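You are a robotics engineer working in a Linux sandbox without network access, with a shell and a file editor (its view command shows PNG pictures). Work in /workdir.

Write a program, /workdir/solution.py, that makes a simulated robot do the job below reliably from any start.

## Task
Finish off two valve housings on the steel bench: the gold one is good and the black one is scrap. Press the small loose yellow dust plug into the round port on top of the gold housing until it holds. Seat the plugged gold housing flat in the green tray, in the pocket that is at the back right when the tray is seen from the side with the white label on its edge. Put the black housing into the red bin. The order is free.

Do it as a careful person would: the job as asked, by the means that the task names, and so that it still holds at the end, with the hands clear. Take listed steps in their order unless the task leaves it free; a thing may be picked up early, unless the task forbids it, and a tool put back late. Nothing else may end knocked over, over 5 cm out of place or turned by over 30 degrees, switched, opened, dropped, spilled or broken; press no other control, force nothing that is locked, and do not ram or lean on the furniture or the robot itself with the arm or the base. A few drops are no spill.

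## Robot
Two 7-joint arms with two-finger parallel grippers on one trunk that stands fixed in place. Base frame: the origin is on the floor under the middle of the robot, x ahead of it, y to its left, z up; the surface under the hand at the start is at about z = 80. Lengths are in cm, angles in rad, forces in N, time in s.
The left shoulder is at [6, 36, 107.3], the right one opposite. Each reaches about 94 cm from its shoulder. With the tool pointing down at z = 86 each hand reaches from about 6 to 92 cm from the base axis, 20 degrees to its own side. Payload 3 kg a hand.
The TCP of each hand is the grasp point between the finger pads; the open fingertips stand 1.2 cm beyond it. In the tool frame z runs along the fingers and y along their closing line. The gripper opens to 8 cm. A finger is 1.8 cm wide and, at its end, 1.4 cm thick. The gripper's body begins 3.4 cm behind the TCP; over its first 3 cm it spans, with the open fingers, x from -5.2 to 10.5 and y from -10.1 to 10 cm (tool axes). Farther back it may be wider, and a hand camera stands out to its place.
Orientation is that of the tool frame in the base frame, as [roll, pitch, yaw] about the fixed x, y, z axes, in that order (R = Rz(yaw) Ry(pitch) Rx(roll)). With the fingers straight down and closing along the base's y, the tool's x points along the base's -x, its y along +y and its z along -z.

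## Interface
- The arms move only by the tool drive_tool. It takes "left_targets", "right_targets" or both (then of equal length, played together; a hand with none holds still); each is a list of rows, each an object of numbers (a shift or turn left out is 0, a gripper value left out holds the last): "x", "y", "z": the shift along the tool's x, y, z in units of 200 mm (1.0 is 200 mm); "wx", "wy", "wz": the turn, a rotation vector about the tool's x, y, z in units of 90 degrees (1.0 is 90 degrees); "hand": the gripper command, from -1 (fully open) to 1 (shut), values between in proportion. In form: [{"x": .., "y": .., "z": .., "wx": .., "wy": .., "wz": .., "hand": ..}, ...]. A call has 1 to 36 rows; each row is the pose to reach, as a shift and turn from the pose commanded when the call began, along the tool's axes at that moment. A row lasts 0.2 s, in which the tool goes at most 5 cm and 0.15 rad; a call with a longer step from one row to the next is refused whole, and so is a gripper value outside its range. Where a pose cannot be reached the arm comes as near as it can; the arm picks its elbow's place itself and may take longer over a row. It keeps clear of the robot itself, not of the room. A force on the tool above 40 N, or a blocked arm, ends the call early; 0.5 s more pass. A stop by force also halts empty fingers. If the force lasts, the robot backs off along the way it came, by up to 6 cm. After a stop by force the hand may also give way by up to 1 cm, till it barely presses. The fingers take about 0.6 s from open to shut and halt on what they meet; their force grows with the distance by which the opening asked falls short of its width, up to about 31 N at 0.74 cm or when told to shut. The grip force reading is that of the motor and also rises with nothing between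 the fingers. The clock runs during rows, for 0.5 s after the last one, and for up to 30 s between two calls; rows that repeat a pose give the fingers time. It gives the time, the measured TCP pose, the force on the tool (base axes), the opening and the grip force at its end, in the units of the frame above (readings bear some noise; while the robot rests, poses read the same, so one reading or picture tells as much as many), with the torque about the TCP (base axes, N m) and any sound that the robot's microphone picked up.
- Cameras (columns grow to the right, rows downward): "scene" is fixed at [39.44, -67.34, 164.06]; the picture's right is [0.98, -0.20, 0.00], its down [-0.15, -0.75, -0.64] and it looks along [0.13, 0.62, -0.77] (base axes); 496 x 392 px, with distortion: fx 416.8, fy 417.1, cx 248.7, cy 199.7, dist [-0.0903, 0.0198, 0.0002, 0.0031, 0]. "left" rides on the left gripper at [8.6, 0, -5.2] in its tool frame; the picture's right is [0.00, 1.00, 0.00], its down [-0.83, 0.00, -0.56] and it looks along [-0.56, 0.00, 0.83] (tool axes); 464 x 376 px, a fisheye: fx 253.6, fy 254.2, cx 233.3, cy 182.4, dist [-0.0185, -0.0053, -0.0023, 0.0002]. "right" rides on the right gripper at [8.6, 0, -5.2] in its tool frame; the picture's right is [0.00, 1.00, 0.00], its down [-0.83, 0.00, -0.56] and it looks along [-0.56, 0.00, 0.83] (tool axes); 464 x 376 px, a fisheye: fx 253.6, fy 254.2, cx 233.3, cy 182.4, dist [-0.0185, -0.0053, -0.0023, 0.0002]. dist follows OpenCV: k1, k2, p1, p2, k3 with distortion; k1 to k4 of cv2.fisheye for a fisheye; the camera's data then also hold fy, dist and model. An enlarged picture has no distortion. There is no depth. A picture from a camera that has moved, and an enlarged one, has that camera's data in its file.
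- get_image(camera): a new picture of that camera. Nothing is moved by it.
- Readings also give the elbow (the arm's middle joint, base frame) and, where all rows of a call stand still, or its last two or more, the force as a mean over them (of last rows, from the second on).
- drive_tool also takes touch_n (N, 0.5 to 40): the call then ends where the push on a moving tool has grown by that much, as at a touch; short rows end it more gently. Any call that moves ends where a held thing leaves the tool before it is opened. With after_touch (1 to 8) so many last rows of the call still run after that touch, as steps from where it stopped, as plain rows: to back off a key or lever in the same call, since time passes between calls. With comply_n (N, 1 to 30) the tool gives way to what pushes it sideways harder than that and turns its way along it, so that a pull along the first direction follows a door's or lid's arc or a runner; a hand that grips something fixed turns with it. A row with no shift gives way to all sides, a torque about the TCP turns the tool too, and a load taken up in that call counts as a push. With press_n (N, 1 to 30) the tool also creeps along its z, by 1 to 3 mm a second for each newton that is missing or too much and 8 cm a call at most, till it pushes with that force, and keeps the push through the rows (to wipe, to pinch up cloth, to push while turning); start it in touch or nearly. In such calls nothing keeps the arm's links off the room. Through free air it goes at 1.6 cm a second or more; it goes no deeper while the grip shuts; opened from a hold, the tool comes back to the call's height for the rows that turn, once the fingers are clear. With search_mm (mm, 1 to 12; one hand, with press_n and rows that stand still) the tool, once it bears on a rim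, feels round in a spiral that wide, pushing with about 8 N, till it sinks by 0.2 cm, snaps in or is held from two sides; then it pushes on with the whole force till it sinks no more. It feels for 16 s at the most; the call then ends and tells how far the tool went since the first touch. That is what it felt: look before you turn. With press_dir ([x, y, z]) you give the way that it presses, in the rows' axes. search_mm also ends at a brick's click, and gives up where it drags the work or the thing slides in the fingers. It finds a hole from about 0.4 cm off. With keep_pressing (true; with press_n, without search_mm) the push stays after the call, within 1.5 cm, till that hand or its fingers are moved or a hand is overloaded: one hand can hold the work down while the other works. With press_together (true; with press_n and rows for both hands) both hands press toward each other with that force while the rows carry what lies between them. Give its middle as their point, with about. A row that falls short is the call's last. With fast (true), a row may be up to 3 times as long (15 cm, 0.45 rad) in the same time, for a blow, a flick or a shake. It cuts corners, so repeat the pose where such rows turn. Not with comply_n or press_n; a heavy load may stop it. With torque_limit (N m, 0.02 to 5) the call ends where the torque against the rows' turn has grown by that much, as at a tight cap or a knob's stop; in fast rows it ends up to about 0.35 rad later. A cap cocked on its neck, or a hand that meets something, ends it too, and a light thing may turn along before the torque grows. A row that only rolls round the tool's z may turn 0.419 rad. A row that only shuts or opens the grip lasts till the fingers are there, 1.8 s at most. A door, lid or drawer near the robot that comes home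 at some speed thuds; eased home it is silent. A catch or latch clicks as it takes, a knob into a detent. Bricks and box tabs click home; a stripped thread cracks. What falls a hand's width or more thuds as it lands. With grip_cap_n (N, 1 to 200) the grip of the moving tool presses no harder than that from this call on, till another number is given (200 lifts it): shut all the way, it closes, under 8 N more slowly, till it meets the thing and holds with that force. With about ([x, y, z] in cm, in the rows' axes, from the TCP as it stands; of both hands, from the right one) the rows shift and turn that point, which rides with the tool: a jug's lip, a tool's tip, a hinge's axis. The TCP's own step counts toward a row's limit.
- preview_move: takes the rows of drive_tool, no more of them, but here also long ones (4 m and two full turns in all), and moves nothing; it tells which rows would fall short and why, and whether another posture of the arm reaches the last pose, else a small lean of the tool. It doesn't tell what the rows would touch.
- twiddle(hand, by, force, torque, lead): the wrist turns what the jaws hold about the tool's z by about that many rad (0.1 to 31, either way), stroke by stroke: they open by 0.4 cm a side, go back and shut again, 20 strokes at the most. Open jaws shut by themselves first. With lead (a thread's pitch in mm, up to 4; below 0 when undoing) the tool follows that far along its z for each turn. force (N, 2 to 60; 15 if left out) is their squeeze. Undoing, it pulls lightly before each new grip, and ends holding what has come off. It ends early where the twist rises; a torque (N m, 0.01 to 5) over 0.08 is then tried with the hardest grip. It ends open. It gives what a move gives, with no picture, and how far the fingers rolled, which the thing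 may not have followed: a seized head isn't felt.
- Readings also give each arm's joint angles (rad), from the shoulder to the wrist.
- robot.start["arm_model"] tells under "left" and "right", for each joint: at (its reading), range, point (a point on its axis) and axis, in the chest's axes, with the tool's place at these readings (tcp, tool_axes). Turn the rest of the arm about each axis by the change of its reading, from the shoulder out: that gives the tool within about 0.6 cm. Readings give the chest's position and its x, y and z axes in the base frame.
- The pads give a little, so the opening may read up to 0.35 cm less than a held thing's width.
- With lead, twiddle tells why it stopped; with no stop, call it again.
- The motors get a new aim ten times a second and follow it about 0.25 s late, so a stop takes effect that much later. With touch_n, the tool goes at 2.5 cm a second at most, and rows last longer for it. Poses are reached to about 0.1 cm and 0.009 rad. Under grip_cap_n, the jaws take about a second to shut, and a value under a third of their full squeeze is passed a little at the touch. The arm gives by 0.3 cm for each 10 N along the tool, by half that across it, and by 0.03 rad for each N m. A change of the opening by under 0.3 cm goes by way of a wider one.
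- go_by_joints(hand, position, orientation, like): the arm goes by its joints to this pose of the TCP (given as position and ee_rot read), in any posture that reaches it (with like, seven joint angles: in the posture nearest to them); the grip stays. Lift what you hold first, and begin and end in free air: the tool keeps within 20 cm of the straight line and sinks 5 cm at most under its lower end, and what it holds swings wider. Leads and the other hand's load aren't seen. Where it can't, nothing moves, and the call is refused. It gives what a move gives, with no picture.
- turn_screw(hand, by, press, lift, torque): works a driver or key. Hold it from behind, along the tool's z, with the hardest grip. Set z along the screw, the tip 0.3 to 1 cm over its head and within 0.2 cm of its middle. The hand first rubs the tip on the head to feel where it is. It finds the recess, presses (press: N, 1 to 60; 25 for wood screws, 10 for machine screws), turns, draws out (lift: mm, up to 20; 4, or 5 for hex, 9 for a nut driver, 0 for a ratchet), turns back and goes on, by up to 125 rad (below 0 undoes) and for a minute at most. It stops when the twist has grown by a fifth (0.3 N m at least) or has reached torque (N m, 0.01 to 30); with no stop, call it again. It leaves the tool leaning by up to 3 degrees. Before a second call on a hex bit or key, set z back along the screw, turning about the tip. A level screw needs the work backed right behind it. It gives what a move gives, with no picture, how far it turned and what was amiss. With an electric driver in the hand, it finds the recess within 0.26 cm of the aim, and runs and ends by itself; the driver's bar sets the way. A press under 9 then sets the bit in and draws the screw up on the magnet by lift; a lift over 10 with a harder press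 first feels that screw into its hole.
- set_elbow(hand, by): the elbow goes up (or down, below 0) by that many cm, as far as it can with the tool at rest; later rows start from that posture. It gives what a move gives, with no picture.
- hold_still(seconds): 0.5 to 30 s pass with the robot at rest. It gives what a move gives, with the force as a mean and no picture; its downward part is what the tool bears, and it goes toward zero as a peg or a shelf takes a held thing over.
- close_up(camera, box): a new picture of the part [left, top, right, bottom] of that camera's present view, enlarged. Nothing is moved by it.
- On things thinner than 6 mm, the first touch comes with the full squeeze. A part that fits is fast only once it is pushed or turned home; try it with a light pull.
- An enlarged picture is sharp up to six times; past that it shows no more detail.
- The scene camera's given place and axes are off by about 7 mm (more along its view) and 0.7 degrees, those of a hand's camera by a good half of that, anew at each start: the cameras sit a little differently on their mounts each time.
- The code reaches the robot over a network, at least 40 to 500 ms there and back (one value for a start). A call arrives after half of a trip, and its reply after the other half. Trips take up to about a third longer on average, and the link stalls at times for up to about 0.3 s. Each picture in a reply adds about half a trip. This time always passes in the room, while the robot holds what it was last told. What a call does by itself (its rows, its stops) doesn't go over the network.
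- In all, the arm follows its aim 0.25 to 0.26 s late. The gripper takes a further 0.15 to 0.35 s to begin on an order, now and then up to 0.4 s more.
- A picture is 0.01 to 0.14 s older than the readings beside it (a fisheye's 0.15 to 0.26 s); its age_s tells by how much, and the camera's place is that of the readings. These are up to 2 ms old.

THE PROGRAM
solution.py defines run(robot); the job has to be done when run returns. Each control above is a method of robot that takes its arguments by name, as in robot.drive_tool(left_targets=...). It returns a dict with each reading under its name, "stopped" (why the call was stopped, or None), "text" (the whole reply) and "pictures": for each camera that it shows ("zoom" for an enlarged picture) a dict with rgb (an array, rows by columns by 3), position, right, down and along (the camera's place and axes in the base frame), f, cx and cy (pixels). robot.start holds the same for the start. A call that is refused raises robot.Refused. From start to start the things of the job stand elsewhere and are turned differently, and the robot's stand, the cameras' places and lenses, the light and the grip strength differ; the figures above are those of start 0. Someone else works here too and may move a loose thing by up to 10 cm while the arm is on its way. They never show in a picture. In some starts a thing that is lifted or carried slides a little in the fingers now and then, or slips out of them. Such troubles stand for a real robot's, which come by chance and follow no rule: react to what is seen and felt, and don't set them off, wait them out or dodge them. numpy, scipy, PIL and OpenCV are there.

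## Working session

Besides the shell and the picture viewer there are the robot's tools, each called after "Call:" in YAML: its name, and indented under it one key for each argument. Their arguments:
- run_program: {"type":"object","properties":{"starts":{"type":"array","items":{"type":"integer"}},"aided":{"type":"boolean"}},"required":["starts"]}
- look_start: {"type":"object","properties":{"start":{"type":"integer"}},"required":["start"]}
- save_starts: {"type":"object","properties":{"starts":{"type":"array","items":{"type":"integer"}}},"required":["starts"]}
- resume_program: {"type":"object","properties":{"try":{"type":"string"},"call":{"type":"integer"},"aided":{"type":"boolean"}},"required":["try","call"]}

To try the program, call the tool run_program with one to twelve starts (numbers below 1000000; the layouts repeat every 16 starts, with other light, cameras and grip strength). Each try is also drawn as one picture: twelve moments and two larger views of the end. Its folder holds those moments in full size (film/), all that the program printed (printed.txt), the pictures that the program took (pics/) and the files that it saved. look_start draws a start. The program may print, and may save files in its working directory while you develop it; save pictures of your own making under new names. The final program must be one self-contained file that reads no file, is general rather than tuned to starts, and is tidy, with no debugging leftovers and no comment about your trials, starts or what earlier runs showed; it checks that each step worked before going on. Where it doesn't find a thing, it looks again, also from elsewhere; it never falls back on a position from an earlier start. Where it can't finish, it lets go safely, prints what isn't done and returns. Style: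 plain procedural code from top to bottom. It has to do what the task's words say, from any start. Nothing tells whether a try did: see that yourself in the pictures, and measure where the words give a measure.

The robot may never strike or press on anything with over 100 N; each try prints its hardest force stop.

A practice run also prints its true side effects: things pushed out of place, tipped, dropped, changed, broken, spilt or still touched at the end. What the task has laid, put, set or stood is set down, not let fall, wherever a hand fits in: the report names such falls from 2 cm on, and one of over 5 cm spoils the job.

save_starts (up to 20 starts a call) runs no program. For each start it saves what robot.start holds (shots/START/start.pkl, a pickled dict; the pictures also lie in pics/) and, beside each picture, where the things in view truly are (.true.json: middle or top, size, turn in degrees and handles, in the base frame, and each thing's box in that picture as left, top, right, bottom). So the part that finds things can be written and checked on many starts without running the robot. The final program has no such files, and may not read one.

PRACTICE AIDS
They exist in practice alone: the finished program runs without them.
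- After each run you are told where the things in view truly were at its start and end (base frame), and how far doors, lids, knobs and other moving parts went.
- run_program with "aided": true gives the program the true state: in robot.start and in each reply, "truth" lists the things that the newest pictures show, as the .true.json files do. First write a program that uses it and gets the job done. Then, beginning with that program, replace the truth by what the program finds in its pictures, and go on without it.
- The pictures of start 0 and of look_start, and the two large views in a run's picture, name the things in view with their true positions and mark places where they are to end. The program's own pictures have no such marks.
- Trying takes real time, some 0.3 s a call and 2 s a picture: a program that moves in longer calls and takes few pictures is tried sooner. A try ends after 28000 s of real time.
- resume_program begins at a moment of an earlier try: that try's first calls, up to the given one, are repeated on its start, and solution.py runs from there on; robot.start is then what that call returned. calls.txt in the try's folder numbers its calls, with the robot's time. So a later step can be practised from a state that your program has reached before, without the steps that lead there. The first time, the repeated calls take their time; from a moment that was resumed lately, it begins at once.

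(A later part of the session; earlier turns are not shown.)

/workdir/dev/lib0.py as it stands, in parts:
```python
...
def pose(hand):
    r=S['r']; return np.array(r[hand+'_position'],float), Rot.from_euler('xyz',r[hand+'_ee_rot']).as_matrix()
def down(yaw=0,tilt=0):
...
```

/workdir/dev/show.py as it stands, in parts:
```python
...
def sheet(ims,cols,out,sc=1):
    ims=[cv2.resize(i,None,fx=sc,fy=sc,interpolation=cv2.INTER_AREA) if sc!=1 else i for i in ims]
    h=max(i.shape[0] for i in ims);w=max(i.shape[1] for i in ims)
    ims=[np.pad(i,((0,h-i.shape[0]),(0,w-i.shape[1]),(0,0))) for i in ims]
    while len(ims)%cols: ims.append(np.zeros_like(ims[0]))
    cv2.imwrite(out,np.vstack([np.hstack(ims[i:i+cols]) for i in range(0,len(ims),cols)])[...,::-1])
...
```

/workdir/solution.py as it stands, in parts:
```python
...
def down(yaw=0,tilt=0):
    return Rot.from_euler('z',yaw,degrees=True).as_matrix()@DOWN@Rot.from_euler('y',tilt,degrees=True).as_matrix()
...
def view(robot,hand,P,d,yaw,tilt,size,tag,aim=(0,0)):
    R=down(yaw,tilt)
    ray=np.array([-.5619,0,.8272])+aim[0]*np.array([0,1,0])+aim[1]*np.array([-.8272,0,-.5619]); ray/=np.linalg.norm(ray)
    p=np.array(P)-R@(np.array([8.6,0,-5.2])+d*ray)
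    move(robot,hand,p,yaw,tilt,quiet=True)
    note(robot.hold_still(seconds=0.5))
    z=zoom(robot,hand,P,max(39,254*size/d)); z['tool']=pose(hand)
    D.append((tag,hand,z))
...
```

View /workdir/view/a.png

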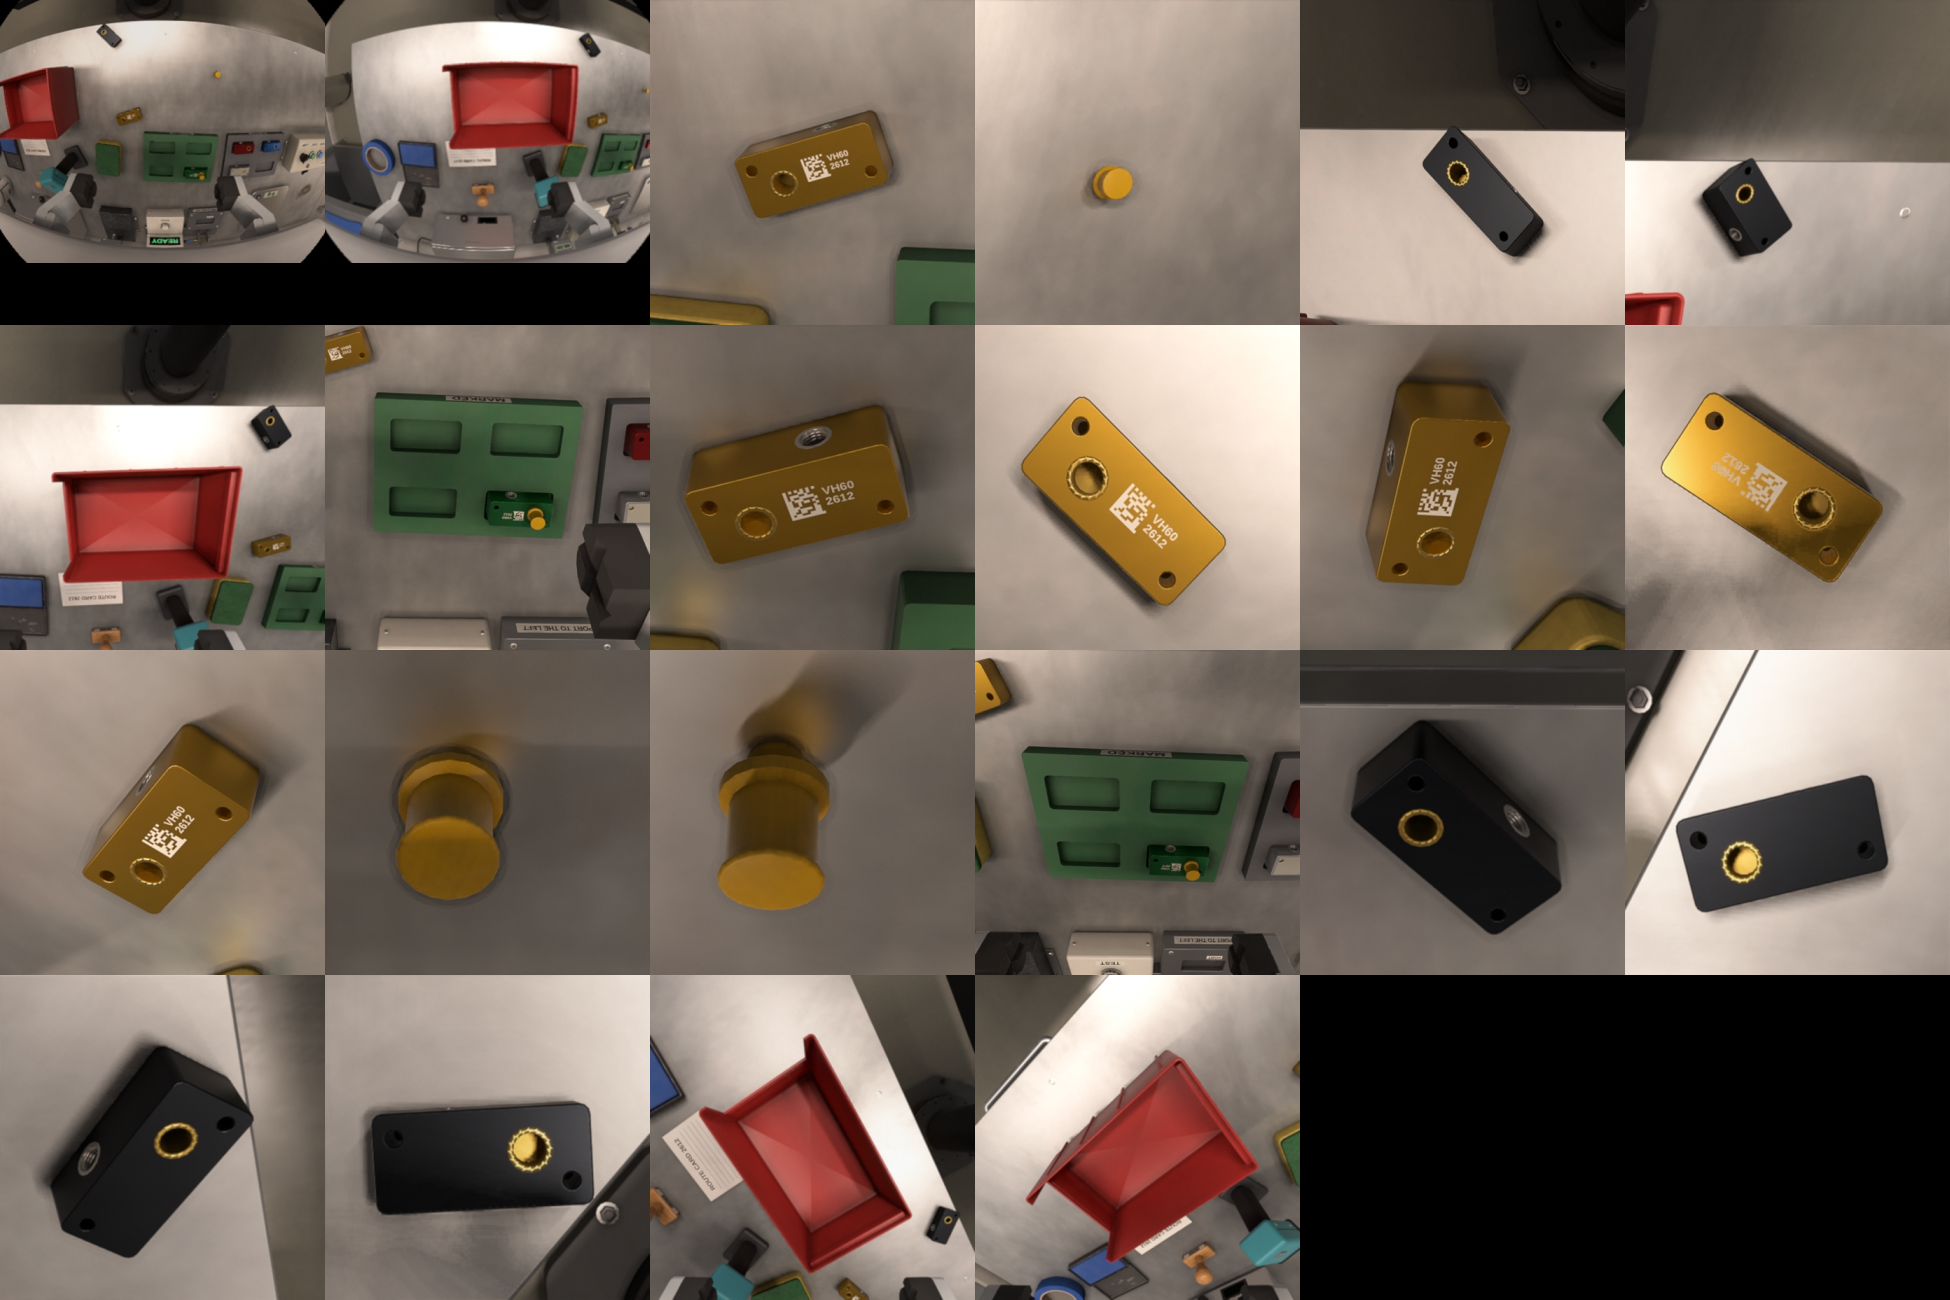

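```bash
cd /workdir; cat > dev/v0.py <<'E'
import numpy as np, cv2, pickle
from scipy.spatial.transform import Rotation
from scipy.optimize import least_squares
from scipy.ndimage import map_coordinates, gaussian_filter1d
MOUNT={'left':np.zeros(6),'right':np.zeros(6)}
def frame(p=(0,0,0),R=np.eye(3)):
    T=np.eye(4);T[:3,:3]=R;T[:3,3]=p;return T
def turn(axis,deg): return frame(R=Rotation.from_euler(axis,deg,degrees=True).as_matrix())
def twist(v): return frame(v[:3],Rotation.from_rotvec(v[3:]).as_matrix())
def apply(T,P): return np.asarray(P)@T[:3,:3].T+T[:3,3]
def mkview(hand,pic,white=None):
    rgb=pic['rgb'].astype(np.float32)
    if white is not None: rgb=rgb/white
    A=np.column_stack([pic['right'],pic['down'],pic['along']]); u,_,vt=np.linalg.svd(A)
    return dict(pic,hand=hand,rgb=rgb,raw=pic['rgb'],given=frame(pic['position'],u@vt))
def project(view,P,mount=None):
    cam=view['given']@twist(MOUNT[view['hand']] if mount is None else mount)
    c=(np.asarray(P)-cam[:3,3])@cam[:3,:3]
    if view.get('model')=='fisheye':
        r=np.hypot(c[...,0],c[...,1])+1e-9;th=np.arctan2(r,c[...,2]);k=view['dist']
        s=th*(1+k[0]*th**2+k[1]*th**4+k[2]*th**6+k[3]*th**8)/r
    else: s=1/np.maximum(c[...,2],0.1)
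    return np.stack([view['cx']+view['f']*s*c[...,0],view['cy']+view.get('fy',view['f'])*s*c[...,1]],-1)
def block(L,W,z0,z1,r=0,at=(0,0)):
    a=np.radians(np.linspace(0,90,5 if r else 1))
    ring=np.vstack([np.column_stack([sx*(L/2-r+r*np.cos(a)),sy*(W/2-r+r*np.sin(a))]) for sx in(1,-1) for sy in(1,-1)])+at
    return np.vstack([np.column_stack([ring,np.full(len(ring),z)]) for z in(z0,z1)])
def drum(d0,d1,z0,z1):
    a=np.linspace(0,2*np.pi,24,endpoint=False)
    return np.vstack([np.column_stack([d/2*np.cos(a),d/2*np.sin(a),np.full(24,z)]) for d,z in((d0,z0),(d1,z1))])
def tint(rgb,name):
    r,g,b=np.moveaxis(rgb,-1,0); top=rgb.max(-1)+20
    if name=='yellow': return (np.minimum(r,g)-b)/top/0.45
    if name=='green': return (g-np.maximum(r,b))/top/0.3
    if name=='red': return (r-np.maximum(g,b))/top/0.5
    if name=='black': return -np.log(top)/0.9
def outline(parts,T,view):
    mask=np.zeros(view['rgb'].shape[:2],np.uint8); out=[]
    for k,part in enumerate(parts):
        uv=project(view,apply(T,part)); idx=cv2.convexHull(uv.astype(np.float32),returnPoints=False)[:,0]
        cv2.fillConvexPoly(mask,np.round(uv[idx]*16).astype(np.int32),1,shift=4)
        idx=np.r_[idx,idx[0]]; seg=np.diff(uv[idx],axis=0); ln=np.linalg.norm(seg,axis=1)+1e-9; s=np.r_[0,np.cumsum(ln)]
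        at=np.arange(1,s[-1],4.0); j=np.searchsorted(s,at)-1; w=((at-s[j])/ln[j])
        n=np.column_stack([seg[j,1],-seg[j,0]])/ln[j,None]
        out.append((np.full(len(j),k),idx[j],idx[j+1],w,n))
    k,i0,i1,w,n=[np.concatenate(x) for x in zip(*out)]
    off=np.r_[0,np.cumsum([len(p) for p in parts])][k]; i0=i0+off;i1=i1+off
    V=np.vstack(parts); P=V[i0]*(1-w[:,None])+V[i1]*w[:,None]
    uv=project(view,apply(T,P)); q=uv+2*n
    keep=(map_coordinates(mask,q.T[::-1],order=0,cval=1)==0)
    return (i0[keep],i1[keep],w[keep]),uv[keep],n[keep]
def edges(view,name,uv,n,reach):
    if name not in view: view[name]=cv2.GaussianBlur(tint(view['rgb'],name),(0,0),0.8)
    o=np.arange(-reach-4,reach+4.1,1.0); q=uv[:,None]+o[None,:,None]*n[:,None]
    prof=map_coordinates(view[name],[q[...,1],q[...,0]],order=1,mode='nearest')
    g=prof[:,:-4]-prof[:,4:]; k=2+np.argmax(g[:,2:-2],1); i=np.arange(len(k))
    strength=g[i,k]
    gg=prof[:,1:-3]-prof[:,3:-1]
    a,b,c=g[i,k-1],g[i,k],g[i,k+1]
    sub=np.clip(0.5*(a-c)/np.minimum(a-2*b+c,-1e-6),-1,1)
    return o[k+2]+sub,strength
def white_of(pic):
    im=pic['rgb'][20:150,80:380].reshape(-1,3).astype(float); im=im[(im.max(1)<235)&(im.min(1)>70)]
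    w=np.median(im/im.mean(1,keepdims=True),0); return w.astype(np.float32)
def bundle(make,dims,T,views,name,reaches,free_mount=True,free_dims=(),pose_sigma=(9,9,9,1e-4,1e-4,9),swell=0.01,verbose=False):
    hand=views[0]['hand']; dims=np.array(dims,float)
    for reach in reaches:
        obs=[]
        for v in views:
            (i0,i1,w),uv,n=outline(make(dims),T,v); d,s=edges(v,name,uv,n,reach); ok=s>0.25
            obs.append((v,i0[ok],i1[ok],w[ok,None],uv[ok]+d[ok,None]*n[ok],n[ok],ok.mean()))
        def res(x,split=False):
            dd=dims.copy(); dd[list(free_dims)]+=x[13:]; V=apply(T@twist(x[:6]),np.vstack(make(dd)))
            m=x[6:12] if free_mount else None
            r=[((project(v,V[i0]*(1-w)+V[i1]*w,m)-q)*n).sum(1)+x[12] for v,i0,i1,w,q,n,_ in obs]
            if split: return r
            return np.concatenate(r+[x[:6]/pose_sigma,x[6:12]/[.4,.4,.4,.007,.007,.007]*0.3,[x[12]/swell],x[13:]*.1])
        x0=np.zeros(13+len(free_dims)); x0[6:12]=MOUNT[hand]*free_mount
        sol=least_squares(res,x0,loss='soft_l1' if reach>8 else 'cauchy',f_scale=max(0.5,reach/10),x_scale='jac',max_nfev=25); x=sol.x
        T=T@twist(x[:6]); dims[list(free_dims)]+=x[13:]
        if free_mount: MOUNT[hand]=x[6:12]
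    x[:6]=0;x[13:]=0
    rs=res(x,True)
    if verbose: print(' pos',np.round(T[:3,3],3),'rpy',np.round(Rotation.from_matrix(T[:3,:3]).as_euler('xyz',degrees=True),2),'dims',np.round(dims,3),'swell %.2f'%x[12],'\n   mount',np.round(MOUNT[hand][:3],3),np.round(np.degrees(MOUNT[hand][3:]),3),'med',[round(float(np.median(abs(r))),2) for r in rs],[round(o[-1],2) for o in obs])
    return T,dims
def draw(view,parts,T):
    im=view['raw'].copy(); _,uv,n=outline(parts,T,view)
    for u in uv: cv2.circle(im,(int(u[0]*16),int(u[1]*16)),12,(0,255,255),-1,cv2.LINE_AA,4)
    return im
E
cat > dev/t1.py <<'E'
import sys; sys.path.insert(0,'dev')
from v0 import *; from show import sheet
hous=lambda d:[block(d[0],d[1],0,d[2],d[3])]
for s in (0,3,6,13):
    D,Tr=pickle.load(open(f'runs/007_start{s}/data.pkl','rb'))
    W={h:white_of(p) for t,h,p in D if t=='survey'}
    print(s,W)
    for tag,hand,name in (('gold','left','yellow'),('black','right','black')):
        views=[mkview(h,p,W[h]) for t,h,p in D if t.startswith(tag) and h==hand]
        t=Tr[tag]; T=frame([*t['centre'][:2],80])@turn('z',t['yaw']); MOUNT[hand]=np.zeros(6)
        print(tag,t['centre'],t['yaw'])
        T,d=bundle(hous,[6,2.8,2.15,.3],T,views,name,[40,20,8])
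        T,d=bundle(hous,[6,2.8,2.15,.3],T,views,name,[4,3],free_dims=(0,1,2,3),verbose=True)
E
time python3 dev/t1.py
```

```text
0 {'left': array([1.0896   , 1.0036764, 0.9087591], dtype=float32), 'right': array([1.1415094 , 0.99657536, 0.853691  ], dtype=float32)}
gold [64.8, 8.2, 81.1] -96.0
 pos [64.907  8.218 80.02 ] rpy [ 1.00e-02  0.00e+00 -9.63e+01] dims [5.976 2.777 2.099 0.308] swell -0.00 
   mount [ 0.265 -0.279  0.154] [ 0.166 -0.366 -0.362] med [0.2, 0.22, 0.09, 0.24, 0.22, 0.14] [np.float64(1.0), np.float64(1.0), np.float64(1.0), np.float64(0.95), np.float64(1.0), np.float64(1.0)]
black [62.6, -5.6, 81.1] 95.0
 pos [62.604 -5.66  80.095] rpy [-1.000e-02  1.000e-02  9.544e+01] dims [5.985 2.785 2.056 0.307] swell 0.00 
   mount [ 0.054 -0.125 -0.226] [-0.113  0.465 -0.174] med [0.17, 0.17, 0.23, 0.49, 0.19] [np.float64(1.0), np.float64(1.0), np.float64(0.78), np.float64(1.0), np.float64(1.0)]
3 {'left': array([1.0462962, 1.0075758, 0.9492645], dtype=float32), 'right': array([1.0941176, 1.0021552, 0.9056604], dtype=float32)}
gold [62.7, -7.0, 81.1] -19.0
 pos [62.624 -6.993 80.028] rpy [-0.00e+00 -1.00e-02 -1.87e+01] dims [5.977 2.765 2.126 0.307] swell 0.00 
   mount [-0.12   0.028 -0.93 ] [ 0.244 -0.241  0.063] med [0.2, 0.36, 0.34, 0.29, 0.22, 0.2] [np.float64(0.89), np.float64(0.81), np.float64(1.0), np.float64(0.78), np.float64(1.0), np.float64(1.0)]
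black [54.1, -11.5, 81.1] 70.0
 pos [ 54.149 -11.465  80.048] rpy [-0.   -0.   70.16] dims [5.994 2.795 2.056 0.323] swell -0.00 
   mount [-0.228 -0.04  -0.665] [0.211 0.563 0.156] med [0.3, 0.23, 0.16, 0.23, 0.54] [np.float64(1.0), np.float64(0.9), np.float64(1.0), np.float64(0.96), np.float64(1.0)]
6 {'left': array([1.0925926, 0.9951691, 0.9137615], dtype=float32), 'right': array([1.069692 , 0.994709 , 0.9368601], dtype=float32)}
gold [59.5, 2.4, 81.1] 107.0
 pos [59.411  2.226 80.028] rpy [-2.0000e-02  0.0000e+00  1.0669e+02] dims [5.974 2.766 2.127 0.303] swell -0.00 
   mount [ 0.596 -0.062 -0.648] [-0.423 -0.259 -0.268] med [0.2, 0.2, 0.1, 0.17, 0.29, 0.27] [np.float64(0.81), np.float64(0.9), np.float64(1.0), np.float64(0.96), np.float64(1.0), np.float64(0.78)]
black [39.8, -2.1, 81.1] 43.0
 pos [39.696 -2.124 80.001] rpy [ 1.000e-02 -0.000e+00  4.303e+01] dims [5.98  2.769 2.074 0.293] swell 0.00 
   mount [-0.05  -0.353 -0.228] [ 0.246  0.484 -0.065] med [0.36, 0.15, 0.1, 0.14, 0.32] [np.float64(1.0), np.float64(1.0), np.float64(1.0), np.float64(1.0), np.float64(1.0)]
13 {'left': array([1.0835215 , 1.        , 0.91898733], dtype=float32), 'right': array([1.1165049 , 1.0036764 , 0.87410074], dtype=float32)}
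gold [69.9, 1.4, 81.1] 72.0
 pos [69.813  1.39  79.979] rpy [-0.000e+00 -1.000e-02  7.173e+01] dims [5.967 2.771 2.11  0.309] swell -0.00 
   mount [ 0.068 -0.111  0.75 ] [-0.16  0.2   0.18] med [0.2, 0.33, 0.11, 0.16, 0.19, 0.22] [np.float64(1.0), np.float64(0.92), np.float64(1.0), np.float64(0.87), np.float64(1.0), np.float64(1.0)]
black [63.4, -6.8, 81.1] 71.0
 pos [63.351 -6.727 80.07 ] rpy [-0.    0.   70.71] dims [5.972 2.788 2.079 0.304] swell -0.00 
   mount [ 0.233 -0.16   0.095] [ 0.072 -0.255  0.003] med [0.18, 0.18, 0.21, 0.16, 0.4] [np.float64(0.77), np.float64(0.87), np.float64(1.0), np.float64(1.0), np.float64(1.0)]
real	0m3.145s
user	0m5.834s
sys	0m0.100s
```

```bash
cd /workdir; cat > dev/t2.py <<'E'
import sys; sys.path.insert(0,'dev')
from v0 import *; from show import sheet
hous=lambda d:[block(d[0],d[1],0,d[2],d[3])]
def rect(view,T,z,xr,yr,res):
    X,Y=np.meshgrid(np.arange(xr[0],xr[1],res),np.arange(yr[1],yr[0],-res))
    uv=project(view,apply(T,np.dstack([X,Y,np.full_like(X,z)]))).astype(np.float32)
    return cv2.remap(view['raw'],uv[...,0],uv[...,1],cv2.INTER_CUBIC)
plug=lambda d:[drum(d[0],d[1],0,d[2]),drum(d[3],d[3],d[2],d[4]),drum(d[5],d[5],d[4],d[6]),drum(d[7],d[7],d[6],d[8])]
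tray=lambda d:[block(d[0],d[1],d[3],d[2],0.05)]
def bin_(d):
    w,l,h,lip,t=d[:5]
    return [block(t,l,0,h,at=(s*(w-t)/2,0)) for s in(1,-1)]+[block(w,t,0,h,at=(0,(l-t)/2)),block(w,t,0,lip,at=(0,-(l-t)/2)),block(w,l,0,0.4)]
ims=[];ims2=[]
for s in (0,3,6,13):
    D,Tr=pickle.load(open(f'runs/007_start{s}/data.pkl','rb'))
    W={h:white_of(p) for t,h,p in D if t=='survey'}
    V=lambda tag,hand:[mkview(h,p,W[h]) for t,h,p in D if t.startswith(tag) and h==hand]
    for tag,hand,name in (('black','right','black'),('gold','left','yellow')):
        views=V(tag,hand)
        t=Tr[tag]; T=frame([*t['centre'][:2],80])@turn('z',t['yaw']); MOUNT[hand]=np.zeros(6)
        T,d=bundle(hous,[5.98,2.78,2.1,.3],T,views,name,[40,20,8,4,3])
    if s in(0,3):
      for v in views[1:5]:
        im=rect(v,T,2.1,(-3.2,3.2),(-1.6,1.6),0.0125)
        for k in np.arange(-3,3.1,1): cv2.line(im,(int((k+3.2)*80),0),(int((k+3.2)*80),12),(0,255,255))
        cv2.circle(im,(int((-1.3+3.2)*80*16),int((1.6+0.3)*80*16)),int(.7*80*16),(0,255,255),1,cv2.LINE_AA,4)
        ims.append(im)
    T=frame([*Tr['plug']['centre'][:2],80]); views=V('plug','left'); print('plug',Tr['plug']['centre'])
    d0=[.72,.85,.6,1.5,.85,1.2,2.0,1.34,2.1]
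    T,d=bundle(plug,d0,T,views,'yellow',[20,8,4],free_mount=False,pose_sigma=(9,9,.01,1e-4,1e-4,1e-4))
    T,d=bundle(plug,d0,T,views,'yellow',[6,4,3],free_mount=False,pose_sigma=(9,9,.01,1e-4,1e-4,1e-4),free_dims=range(9),verbose=True)
    if s==0: ims2+=[draw(v,plug(d),T) for v in views[1:]]
    T=frame([*(np.array(Tr['pocket']['top'])+[-3.4,4.8,0])[:2],80])@turn('z',-92); views=V('tray','left'); print('tray',T[:3,3])
    T,d=bundle(tray,[19,14.4,1.6,0],T,views,'green',[10,5,3],free_mount=False,pose_sigma=(9,9,.01,1e-4,1e-4,9),free_dims=range(4),verbose=True)
    if s==0:
        ims2+=[draw(v,tray(d),T) for v in views[1:]]
        im=rect(views[0],T,1.6,(-10,10),(-8,8),0.04)
        for sx in(1,-1):
            for sy in (1,-1): cv2.rectangle(im,(int((sx*4.7-3.3+10)*25),int((8-sy*3.6-1.7)*25)),(int((sx*4.7+3.3+10)*25),int((8-sy*3.6+1.7)*25)),(0,255,255))
        ims2.append(im)
    T=frame([*Tr['bin']['centre'][:2],80])@turn('z',Tr['bin']['yaw']); views=V('bin','right'); print('bin',Tr['bin']['centre'],Tr['bin']['yaw'])
    T,d=bundle(bin_,[15,23.5,12.5,6.5,.7],T,views,'red',[10,5,3],free_mount=False,pose_sigma=(9,9,.01,1e-4,1e-4,9),free_dims=range(5),verbose=True)
    if s in(0,): ims2+=[draw(v,bin_(d),T) for v in views]
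    if s==3: ims2+=[draw(v,bin_(d),T) for v in views[1:2]]
sheet(ims,4,'view/a.png',0.9); sheet(ims2,4,'view/b.png')
E
python3 dev/t2.py | sed 's/np.float64//g'
```

```text
plug [54.0, 18.0, 81.0]
 pos [54.137 18.045 79.929] rpy [-0. -0.  0.] dims [0.731 0.843 0.6   1.499 0.819 1.195 1.988 1.343 2.094] swell -0.00 
   mount [ 0.266 -0.279  0.151] [ 0.167 -0.368 -0.367] med [0.29, 0.52, 0.93] [(1.0), (0.91), (0.8)]
tray [76.2 10.  80. ]
 pos [76.368  9.966 80.   ] rpy [  0.     0.   -92.02] dims [19.169 14.774  1.304  0.29 ] swell -0.00 
   mount [ 0.266 -0.279  0.151] [ 0.167 -0.368 -0.367] med [0.18, 0.26] [(0.9), (0.88)]
bin [56.1, -29.0, 86.2] -45.0
 pos [ 56.143 -29.069  81.251] rpy [  0.    -0.   -45.18] dims [14.961 23.517 11.155  5.085  1.081] swell 0.00 
   mount [ 0.063 -0.111 -0.246] [-0.09   0.449 -0.176] med [0.24, 0.15, 0.1] [(1.0), (1.0), (0.91)]
plug [59.0, 13.0, 81.0]
 pos [58.931 13.027 80.053] rpy [-0. -0. -0.] dims [0.744 0.962 0.558 1.484 0.771 1.181 1.987 1.359 2.029] swell 0.00 
   mount [-0.127  0.027 -0.926] [ 0.241 -0.228  0.073] med [0.81, 0.46, 0.41] [(1.0), (0.97), (0.86)]
tray [81.2  5.  80. ]
 pos [81.089  4.962 80.   ] rpy [ -0.    -0.   -92.14] dims [18.994 14.434  1.601  0.077] swell 0.00 
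   mount [-0.127  0.027 -0.926] [ 0.241 -0.228  0.073] med [0.15, 0.13] [(0.91), (0.89)]
bin [58.8, -40.9, 86.2] -8.0
 pos [ 59.008 -40.807  80.536] rpy [-0.   -0.01 -7.99] dims [14.631 23.346 11.934  6.126  1.087] swell -0.00 
   mount [-0.313 -0.123 -0.648] [0.059 0.727 0.149] med [0.25, 0.4, 0.25] [(0.98), (1.0), (0.95)]
plug [49.0, 23.0, 81.0]
 pos [48.903 22.863 80.019] rpy [-0. -0.  0.] dims [0.71  1.232 0.561 1.483 0.784 1.17  1.974 1.348 2.039] swell 0.00 
   mount [ 0.59  -0.055 -0.649] [-0.41  -0.244 -0.273] med [1.48, 0.31, 0.25] [(1.0), (0.96), (0.86)]
tray [71.2 15.  80. ]
 pos [71.312 14.805 80.   ] rpy [ -0.    -0.   -92.12] dims [19.133 14.429  1.388 -0.397] swell -0.00 
   mount [ 0.59  -0.055 -0.649] [-0.41  -0.244 -0.273] med [0.17, 0.21] [(0.9), (0.88)]
bin [54.0, -23.3, 86.2] 2.0
 pos [ 54.065 -23.234  80.019] rpy [ 0.   -0.81  1.87] dims [14.859 23.313 12.372  6.809  1.125] swell 0.00 
   mount [-0.058 -0.353 -0.205] [ 0.251  0.5   -0.075] med [0.33, 0.3, 0.91] [(1.0), (1.0), (0.94)]
plug [59.0, 18.0, 81.0]
 pos [58.956 17.986 79.988] rpy [-0. -0. -0.] dims [0.723 1.236 0.556 1.48  0.771 1.183 1.974 1.345 2.038] swell 0.00 
   mount [ 0.07  -0.109  0.748] [-0.155  0.196  0.176] med [0.27, 2.86, 0.3] [(1.0), (0.52), (0.85)]
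tray [81.2 10.  80. ]
 pos [81.129  9.969 80.   ] rpy [  0.    -0.   -91.98] dims [19.029 14.463  1.506  0.067] swell 0.00 
   mount [ 0.07  -0.109  0.748] [-0.155  0.196  0.176] med [0.16, 0.21] [(0.89), (0.89)]
bin [54.6, -25.7, 86.2] -174.0
 pos [ 54.605 -25.59   80.012] rpy [-0.0000e+00  8.0000e-02 -1.7421e+02] dims [14.88  23.474 12.472  6.369  1.055] swell 0.00 
   mount [ 0.253 -0.148  0.061] [ 0.075 -0.291 -0.017] med [0.23, 0.19, 0.42] [(1.0), (1.0), (0.98)]
```

View /workdir/view/a.png

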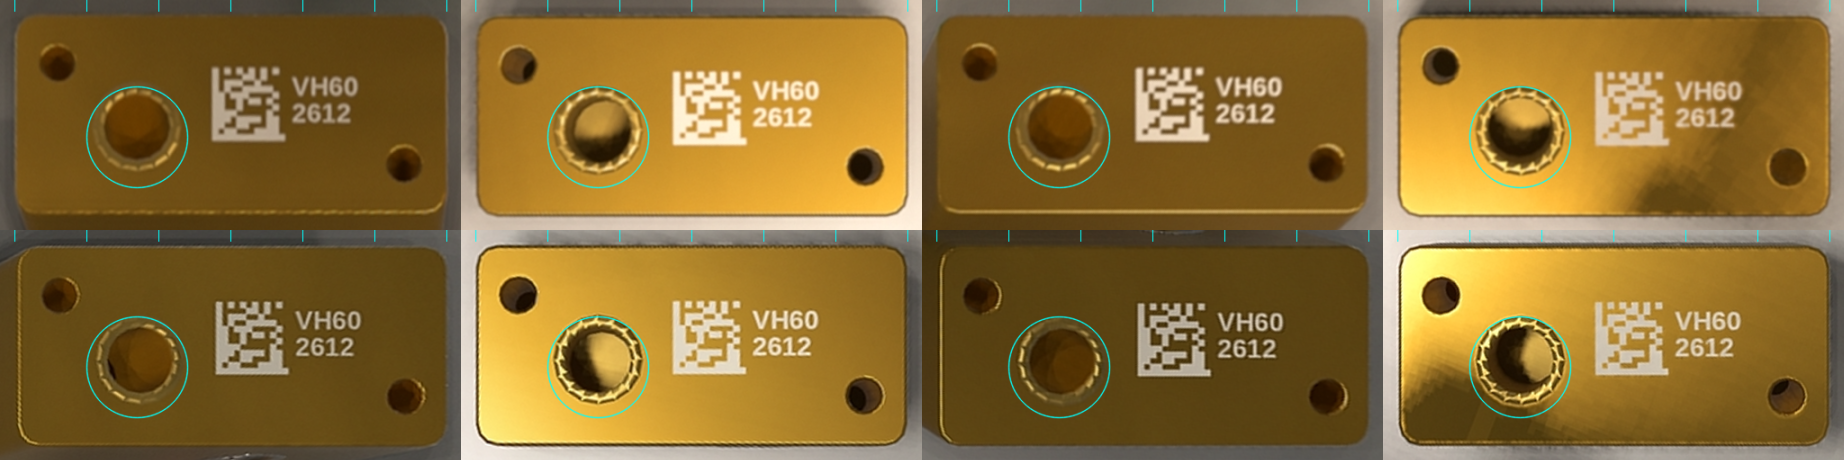

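View /workdir/view/b.png

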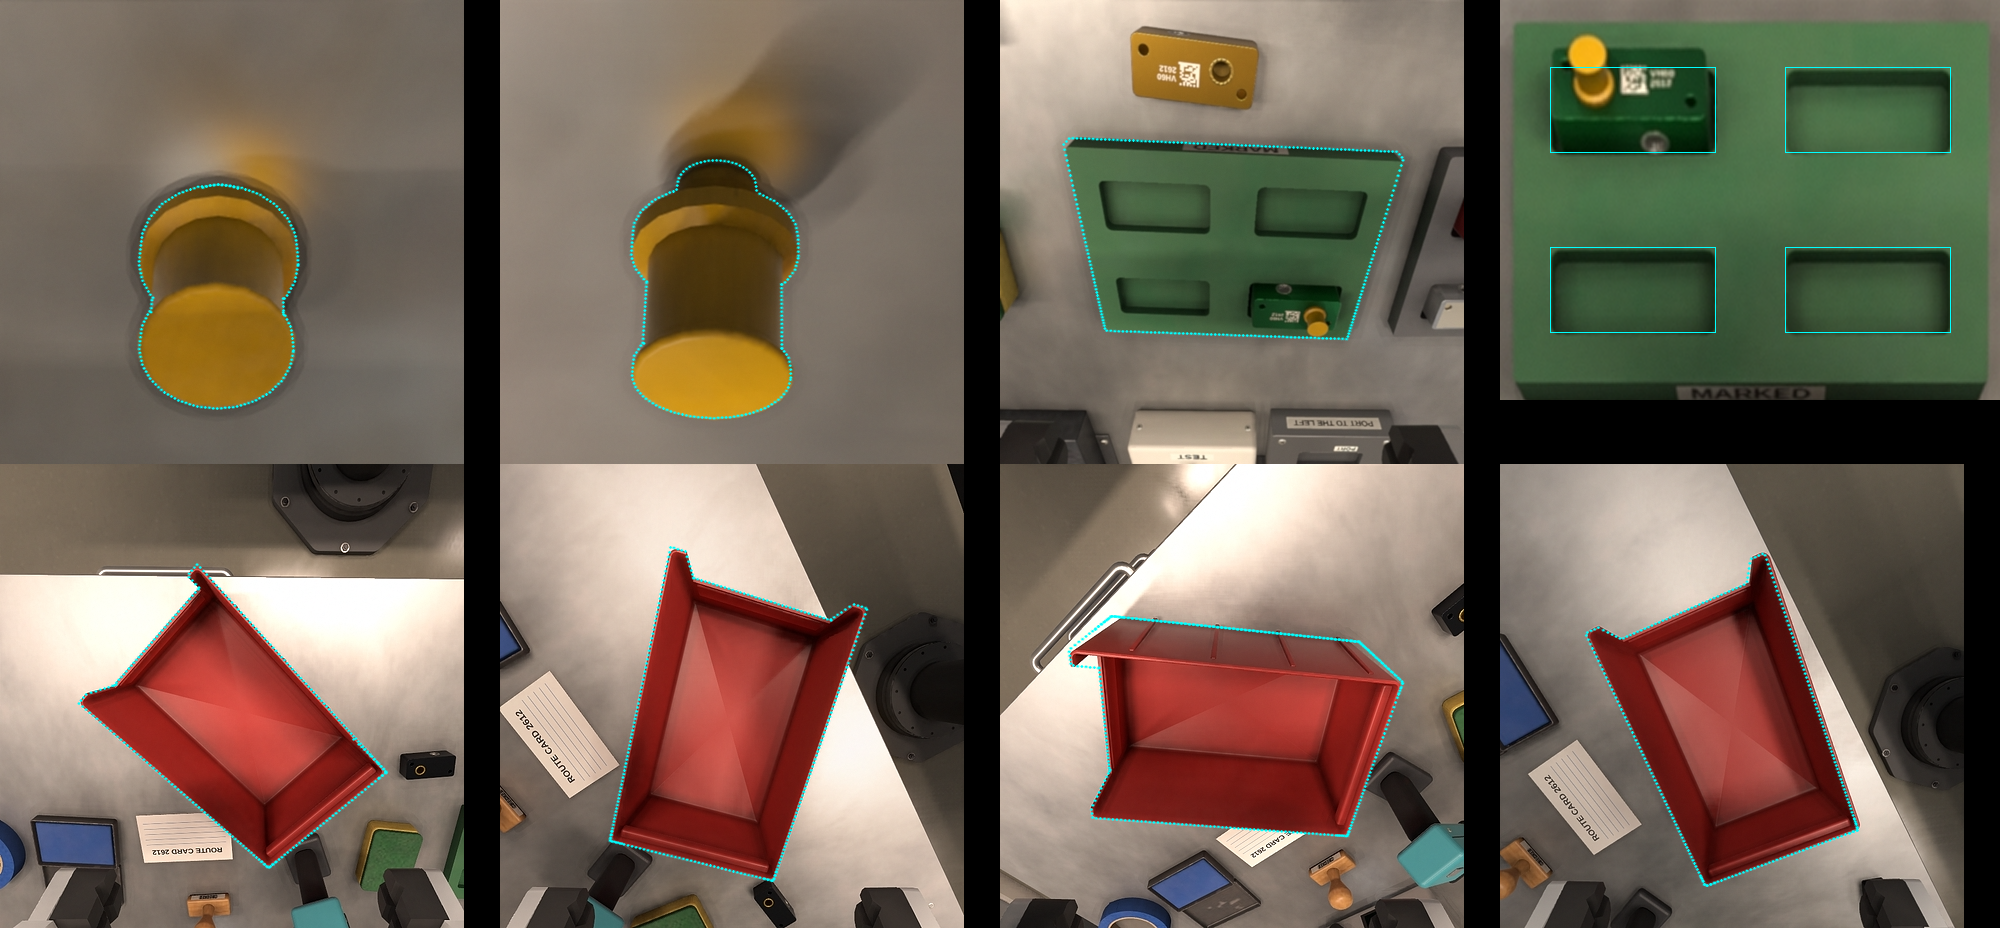

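```bash
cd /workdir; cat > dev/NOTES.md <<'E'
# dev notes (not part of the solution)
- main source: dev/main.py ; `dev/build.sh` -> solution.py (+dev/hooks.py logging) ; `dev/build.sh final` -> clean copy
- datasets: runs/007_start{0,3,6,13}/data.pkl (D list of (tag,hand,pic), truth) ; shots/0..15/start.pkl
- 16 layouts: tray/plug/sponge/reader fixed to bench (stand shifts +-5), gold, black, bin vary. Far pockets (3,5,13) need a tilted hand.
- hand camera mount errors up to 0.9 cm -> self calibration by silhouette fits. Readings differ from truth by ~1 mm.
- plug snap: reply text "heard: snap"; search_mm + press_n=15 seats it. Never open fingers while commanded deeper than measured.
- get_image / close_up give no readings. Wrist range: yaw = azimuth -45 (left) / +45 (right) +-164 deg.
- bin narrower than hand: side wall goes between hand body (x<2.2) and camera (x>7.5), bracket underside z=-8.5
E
cat > dev/main.py <<'E'
"""Plug the gold valve housing, seat it in the green tray, and put the black housing into the red bin.

Things are found by colour in the hand cameras and located by fitting the outline of their shape to
enlarged pictures. Lengths are in cm and angles in degrees; poses are 4 x 4 matrices in the base frame.
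A step that fails raises RuntimeError; the hand then lets go safely and the step begins with a new look.
"""
import itertools

import cv2
import numpy as np
from numpy.linalg import inv, norm
from scipy.ndimage import distance_transform_edt, map_coordinates
from scipy.spatial.transform import Rotation


# ---------------------------------------------------------------- geometry

def frame(position=(0, 0, 0), rotation=np.eye(3)):
    pose = np.eye(4)
    pose[:3, :3], pose[:3, 3] = rotation, position
    return pose


def shift(x, y, z):
    return frame((x, y, z))


def turn(axis, degrees):
    return frame(rotation=Rotation.from_euler(axis, degrees, degrees=True).as_matrix())


def twist(vector):
    """Pose from three shifts and a rotation vector in rad."""
    return frame(vector[:3], cv2.Rodrigues(np.array(vector[3:6], float))[0])


def lifted(pose, height):
    return shift(0, 0, height) @ pose


def apply(pose, points):
    return np.asarray(points, float) @ pose[:3, :3].T + pose[:3, 3]


def unit(vector):
    return vector / max(norm(vector), 1e-9)


def grid(xs, ys, zs):
    return np.stack(np.meshgrid(xs, ys, zs, indexing="ij"), -1).reshape(-1, 3).astype(float)


def hand_pose(position, yaw, tilt=0, roll=0):
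    """Fingers down, the camera toward the robot at yaw 0; a positive tilt raises the camera."""
    return frame(position) @ turn("z", yaw) @ turn("y", 180 + tilt) @ turn("x", roll)


def block(length, width, bottom, top, radius=0.0, at=(0, 0)):
    """Corners of a box with rounded upright edges."""
    arc = np.radians(np.linspace(0, 90, 5 if radius else 1))
    corner = np.column_stack([length / 2 - radius + radius * np.cos(arc), width / 2 - radius + radius * np.sin(arc)])
    ring = np.vstack([corner * signs for signs in itertools.product((1, -1), repeat=2)]) + at
    return np.vstack([np.column_stack([ring, np.full(len(ring), z)]) for z in (bottom, top)])


def drum(lower, upper, bottom, top):
    """Corners of an upright cone frustum with these two diameters."""
    arc = np.linspace(0, 2 * np.pi, 24, endpoint=False)
    return np.vstack([np.column_stack([size / 2 * np.cos(arc), size / 2 * np.sin(arc), np.full(24, z)])
                      for size, z in ((lower, bottom), (upper, top))])


def skin(profile, y_from, y_to, spacing=0.9):
    """Points on the surface of a polygon in x and z that is drawn out along y."""
    profile = np.array(profile, float)
    rim = np.vstack([np.linspace(a, b, int(norm(b - a) / spacing) + 1, endpoint=False)
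                     for a, b in zip(profile, np.roll(profile, -1, axis=0))])
    inner = (rim[::2] + profile.mean(axis=0)) / 2
    ys = np.linspace(y_from, y_to, int((y_to - y_from) / spacing) + 2)
    return np.vstack([np.insert(rim, 1, y, axis=1) for y in ys] + [np.insert(inner, 1, y, axis=1) for y in ys[[0, -1]]])


def box_skin(corners):
    (x0, y0, z0), (x1, y1, z1) = corners.min(axis=0), corners.max(axis=0)
    return skin([(x0, z0), (x1, z0), (x1, z1), (x0, z1)], y0, y1)


def as_boxes(pose, parts):
    """Each part as (base-to-box transform, low corner, high corner)."""
    into = inv(pose)
    return [(into, part.min(axis=0), part.max(axis=0)) for part in parts]


def distance_to(boxes, points):
    """Smallest signed distance between the points and the boxes."""
    least = np.inf
    for into, low, high in boxes:
        local = apply(into, points)
        out = np.maximum(low - local, local - high)
        least = min(least, (norm(np.maximum(out, 0), axis=1) + np.minimum(out.max(axis=1), 0)).min())
    return least


def crossed(boxes, eye, points, depth=1.0):
    """Which sight lines from the eye to the points (or depth times as far) meet a box."""
    hit = np.zeros(len(points), bool)
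    for into, low, high in boxes:
        origin = apply(into, eye)
        rays = apply(into, points) - origin + 1e-9
        a, b = (low - origin) / rays, (high - origin) / rays
        enter, leave = np.minimum(a, b).max(axis=1), np.maximum(a, b).min(axis=1)
        hit |= (enter < leave) & (leave > 0) & (enter < depth)
    return hit


# ---------------------------------------------------------------- shapes, each about its own middle

HOUSING_SIZE = np.array([5.98, 2.78, 2.1])
HOUSING = [block(5.98, 2.78, -1.05, 1.05, 0.3)]
MARKING = np.vstack([grid(np.linspace(0.3, 0.75, 8), np.linspace(-0.3, 0.6, 14), [1.05]),
                     grid(np.linspace(0.95, 1.6, 6), np.linspace(-0.1, 0.5, 6), [1.05])])
PLUG = [drum(0.72, 0.86, -1.03, -0.46), drum(1.49, 1.49, -0.46, -0.24),
        drum(1.18, 1.18, -0.24, 0.95), drum(1.35, 1.35, 0.95, 1.03)]
PLUG_SEAT = shift(-1.3, -0.2, 1.61)       # the plug, pressed home, in the housing's frame
PLUG_STEM = 0.57
PLUGGED_HOUSING = HOUSING + [apply(PLUG_SEAT, part) for part in PLUG[1:]]

TRAY = [block(19.0, 14.4, -0.8, 0.8)]     # the label is on the -y edge and the pocket floors lie at z = 0
POCKETS = [(4.7, 3.6), (-4.7, 3.6), (4.7, -3.6), (-4.7, -3.6)]
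SEAT = shift(*POCKETS[0], 1.05)           # a housing in the back right pocket, in the tray's frame

BIN = [block(1.0, 23.4, -6.2, 6.2, at=(6.95, 0)), block(1.0, 23.4, -6.2, 6.2, at=(-6.95, 0)),
       block(14.9, 1.6, -6.2, 6.2, at=(0, 10.9)), block(14.9, 1.0, -6.2, 0.2, at=(0, -11.2)),
       block(14.9, 23.4, -6.2, -5.8)]     # side walls, back wall, low front wall, floor
BIN_FLOOR, BIN_RIM = -5.8, 6.2

# For each thing: the hand that handles it, its colour, its area seen from above (cm2), how far an edge may
# lie off its outline, how far a first guess may be off, and the ways it can rest with the yaws to try.
FLAT, ON_SIDE, ON_END = np.eye(4), turn("x", 90), turn("y", 90)
BOX_RESTS = [(rest, range(0, 180, 30)) for rest in (FLAT, ON_SIDE, ON_END)]
THINGS = {
    "gold housing": dict(hand="left", colour="yellow", area=(7, 50), slack=0.06, reach=1.2, rests=BOX_RESTS),
    "black housing": dict(hand="right", colour="black", area=(7, 50), slack=0.06, reach=1.2, rests=BOX_RESTS),
    "plug": dict(hand="left", colour="yellow", area=(0.8, 7), slack=0.05, reach=0.6,
                 rests=[(FLAT, [0]), (turn("x", 180), [0]), (turn("y", 93), range(0, 360, 30))]),
    "tray": dict(hand="left", colour="green", area=(130, 450), slack=0.15, reach=2.5,
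                 rests=[(FLAT, range(0, 180, 15))]),
    "bin": dict(hand="right", colour="red", area=(200, 1100), slack=0.35, reach=4.0,
                rests=[(FLAT, range(0, 360, 15))]),
}

# How freely a fit may shift (cm) and turn (rad) a thing, and how far a camera may sit off its mount.
RESTING = (5, 5, 0.03, 0.003, 0.003, 0.5)
LOOSE = (5, 5, 1.5, 0.3, 0.3, 0.5)
BETWEEN_PADS = (0.15, 0.04, 0.15, 0.01, 0.15, 0.01)
MOUNT_SPREAD = (0.4, 0.4, 0.5, 0.007, 0.007, 0.007)

# ---------------------------------------------------------------- the robot

SIDE = {"left": 1, "right": -1}
OTHER = {"left": "right", "right": "left"}
FINGERTIP = 1.2
PALM = block(4.4, 20.4, -16.0, -3.4)
HAND_SKIN = np.vstack([
    box_skin(PALM),
    box_skin(block(2.4, 3.6, -9.0, -4.6, at=(-4.1, 0))),
    skin([(9.35, -5.0), (7.4, -6.5), (9.2, -9.0), (11.3, -7.4)], -1.4, 1.4),
    skin([(7.8, -7.2), (2.2, -9.4), (2.6, -10.5), (8.2, -8.3)], -0.8, 0.8),
    *[drum(size, size, z, z - 1) for size, z in ((6.4, -8.9), (9, -11), (9, -13), (9, -15), (10, -18), (10, -22))],
])
ARM_RADIUS = 6.0
PARKED = {"left": hand_pose((46, 40, 116), 0), "right": hand_pose((46, -44, 116), 0)}
LOOKOUTS = {
    "left": [hand_pose((55, 10, 114), 0, 15), hand_pose((46, -2, 112), -20, 28), hand_pose((68, 4, 110), -90, 25),
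             hand_pose((52, 26, 112), 0, 15)],
    "right": [hand_pose((55, -28, 114), 0, 15), hand_pose((48, -4, 112), 20, 28), hand_pose((64, -10, 112), 90, 25),
              hand_pose((54, -44, 116), 0, 25)],
}
CLUTTER_CORNER, CLUTTER_CELL, CLUTTER_CELLS = np.array([20.0, -75.0, 81.0]), 1.5, (60, 95, 24)

state = {}


# ---------------------------------------------------------------- what is known of the bench

def shape(name):
    if name == "gold housing":
        return PLUGGED_HOUSING if state["plugged"] else HOUSING
    return {"black housing": HOUSING, "plug": PLUG, "tray": TRAY, "bin": BIN}[name]


def obstacles(skip=()):
    """Boxes round the things whose place is known, with the parts that sit in the tray."""
    boxes = []
    for name, pose in state["known"].items():
        if name not in skip:
            boxes += as_boxes(pose, shape(name))
        if name == "tray" and name not in skip:
            boxes += as_boxes(pose, [block(6.4, 3.2, 0, 3.8, at=pocket) for pocket in state["filled"]])
    return boxes


def fingers(opening):
    return [block(width, thick, bottom, top, at=(0, side * (opening / 2 + out + thick / 2)))
            for side in (1, -1)
            for width, thick, out, bottom, top in ((1.8, 1.5, 0, -1.0, FINGERTIP), (2.1, 2.3, 0.4, -3.4, -1.0))]


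def arm_joints(hand, pose):
    """Shoulder, elbow and wrist of an elbow-up arm with its tool at this pose."""
    shoulder = np.array([6, 36 * SIDE[hand], 107.3])
    flange, axis = apply(pose, (0, 0, -21)), pose[:3, 2]
    elbow = shoulder + (0, 0, 20)
    for _ in range(3):
        back = elbow - flange
        wrist = flange + 8.8 * unit(back - axis * (back @ axis))
        span, line = norm(wrist - shoulder), unit(wrist - shoulder)
        along = (32.7 ** 2 - 39.3 ** 2 + span ** 2) / (2 * span)
        elbow = shoulder + along * line + np.sqrt(max(32.7 ** 2 - along ** 2, 0)) * unit((0, 0, 1) - line * line[2])
    return shoulder, elbow, wrist


def strain(hand, pose):
    """0 for an easy pose, growing toward the arm's stretch and the wrist's stop; infinite out of reach."""
    shoulder, _, wrist = arm_joints(hand, pose)
    x, y, _ = apply(inv(pose), wrist)
    roll = abs((np.degrees(np.arctan2(y, x)) + 45 * SIDE[hand] + 180) % 360 - 180)
    stretch = norm(wrist - shoulder)
    if stretch > 70.8 or roll > 155:
        return np.inf
    return max(0, stretch - 67) / 2 + max(0, roll - 120) / 20


def clearance(hand, pose, opening, skip=(), load=None):
    """Room (cm) between the hand, with its load, and the known things or the bench; and the room to clutter."""
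    _, elbow, wrist = arm_joints(hand, pose)
    forearm = wrist + np.outer([0, 8, 16], unit(elbow - wrist))
    body = apply(pose, HAND_SKIN)
    tips = apply(pose, np.vstack([box_skin(part) for part in fingers(opening)] + ([] if load is None else [load])))
    points, boxes = np.vstack([body, tips]), obstacles(skip)
    room = min(distance_to(boxes, points), distance_to(boxes, forearm) - ARM_RADIUS,
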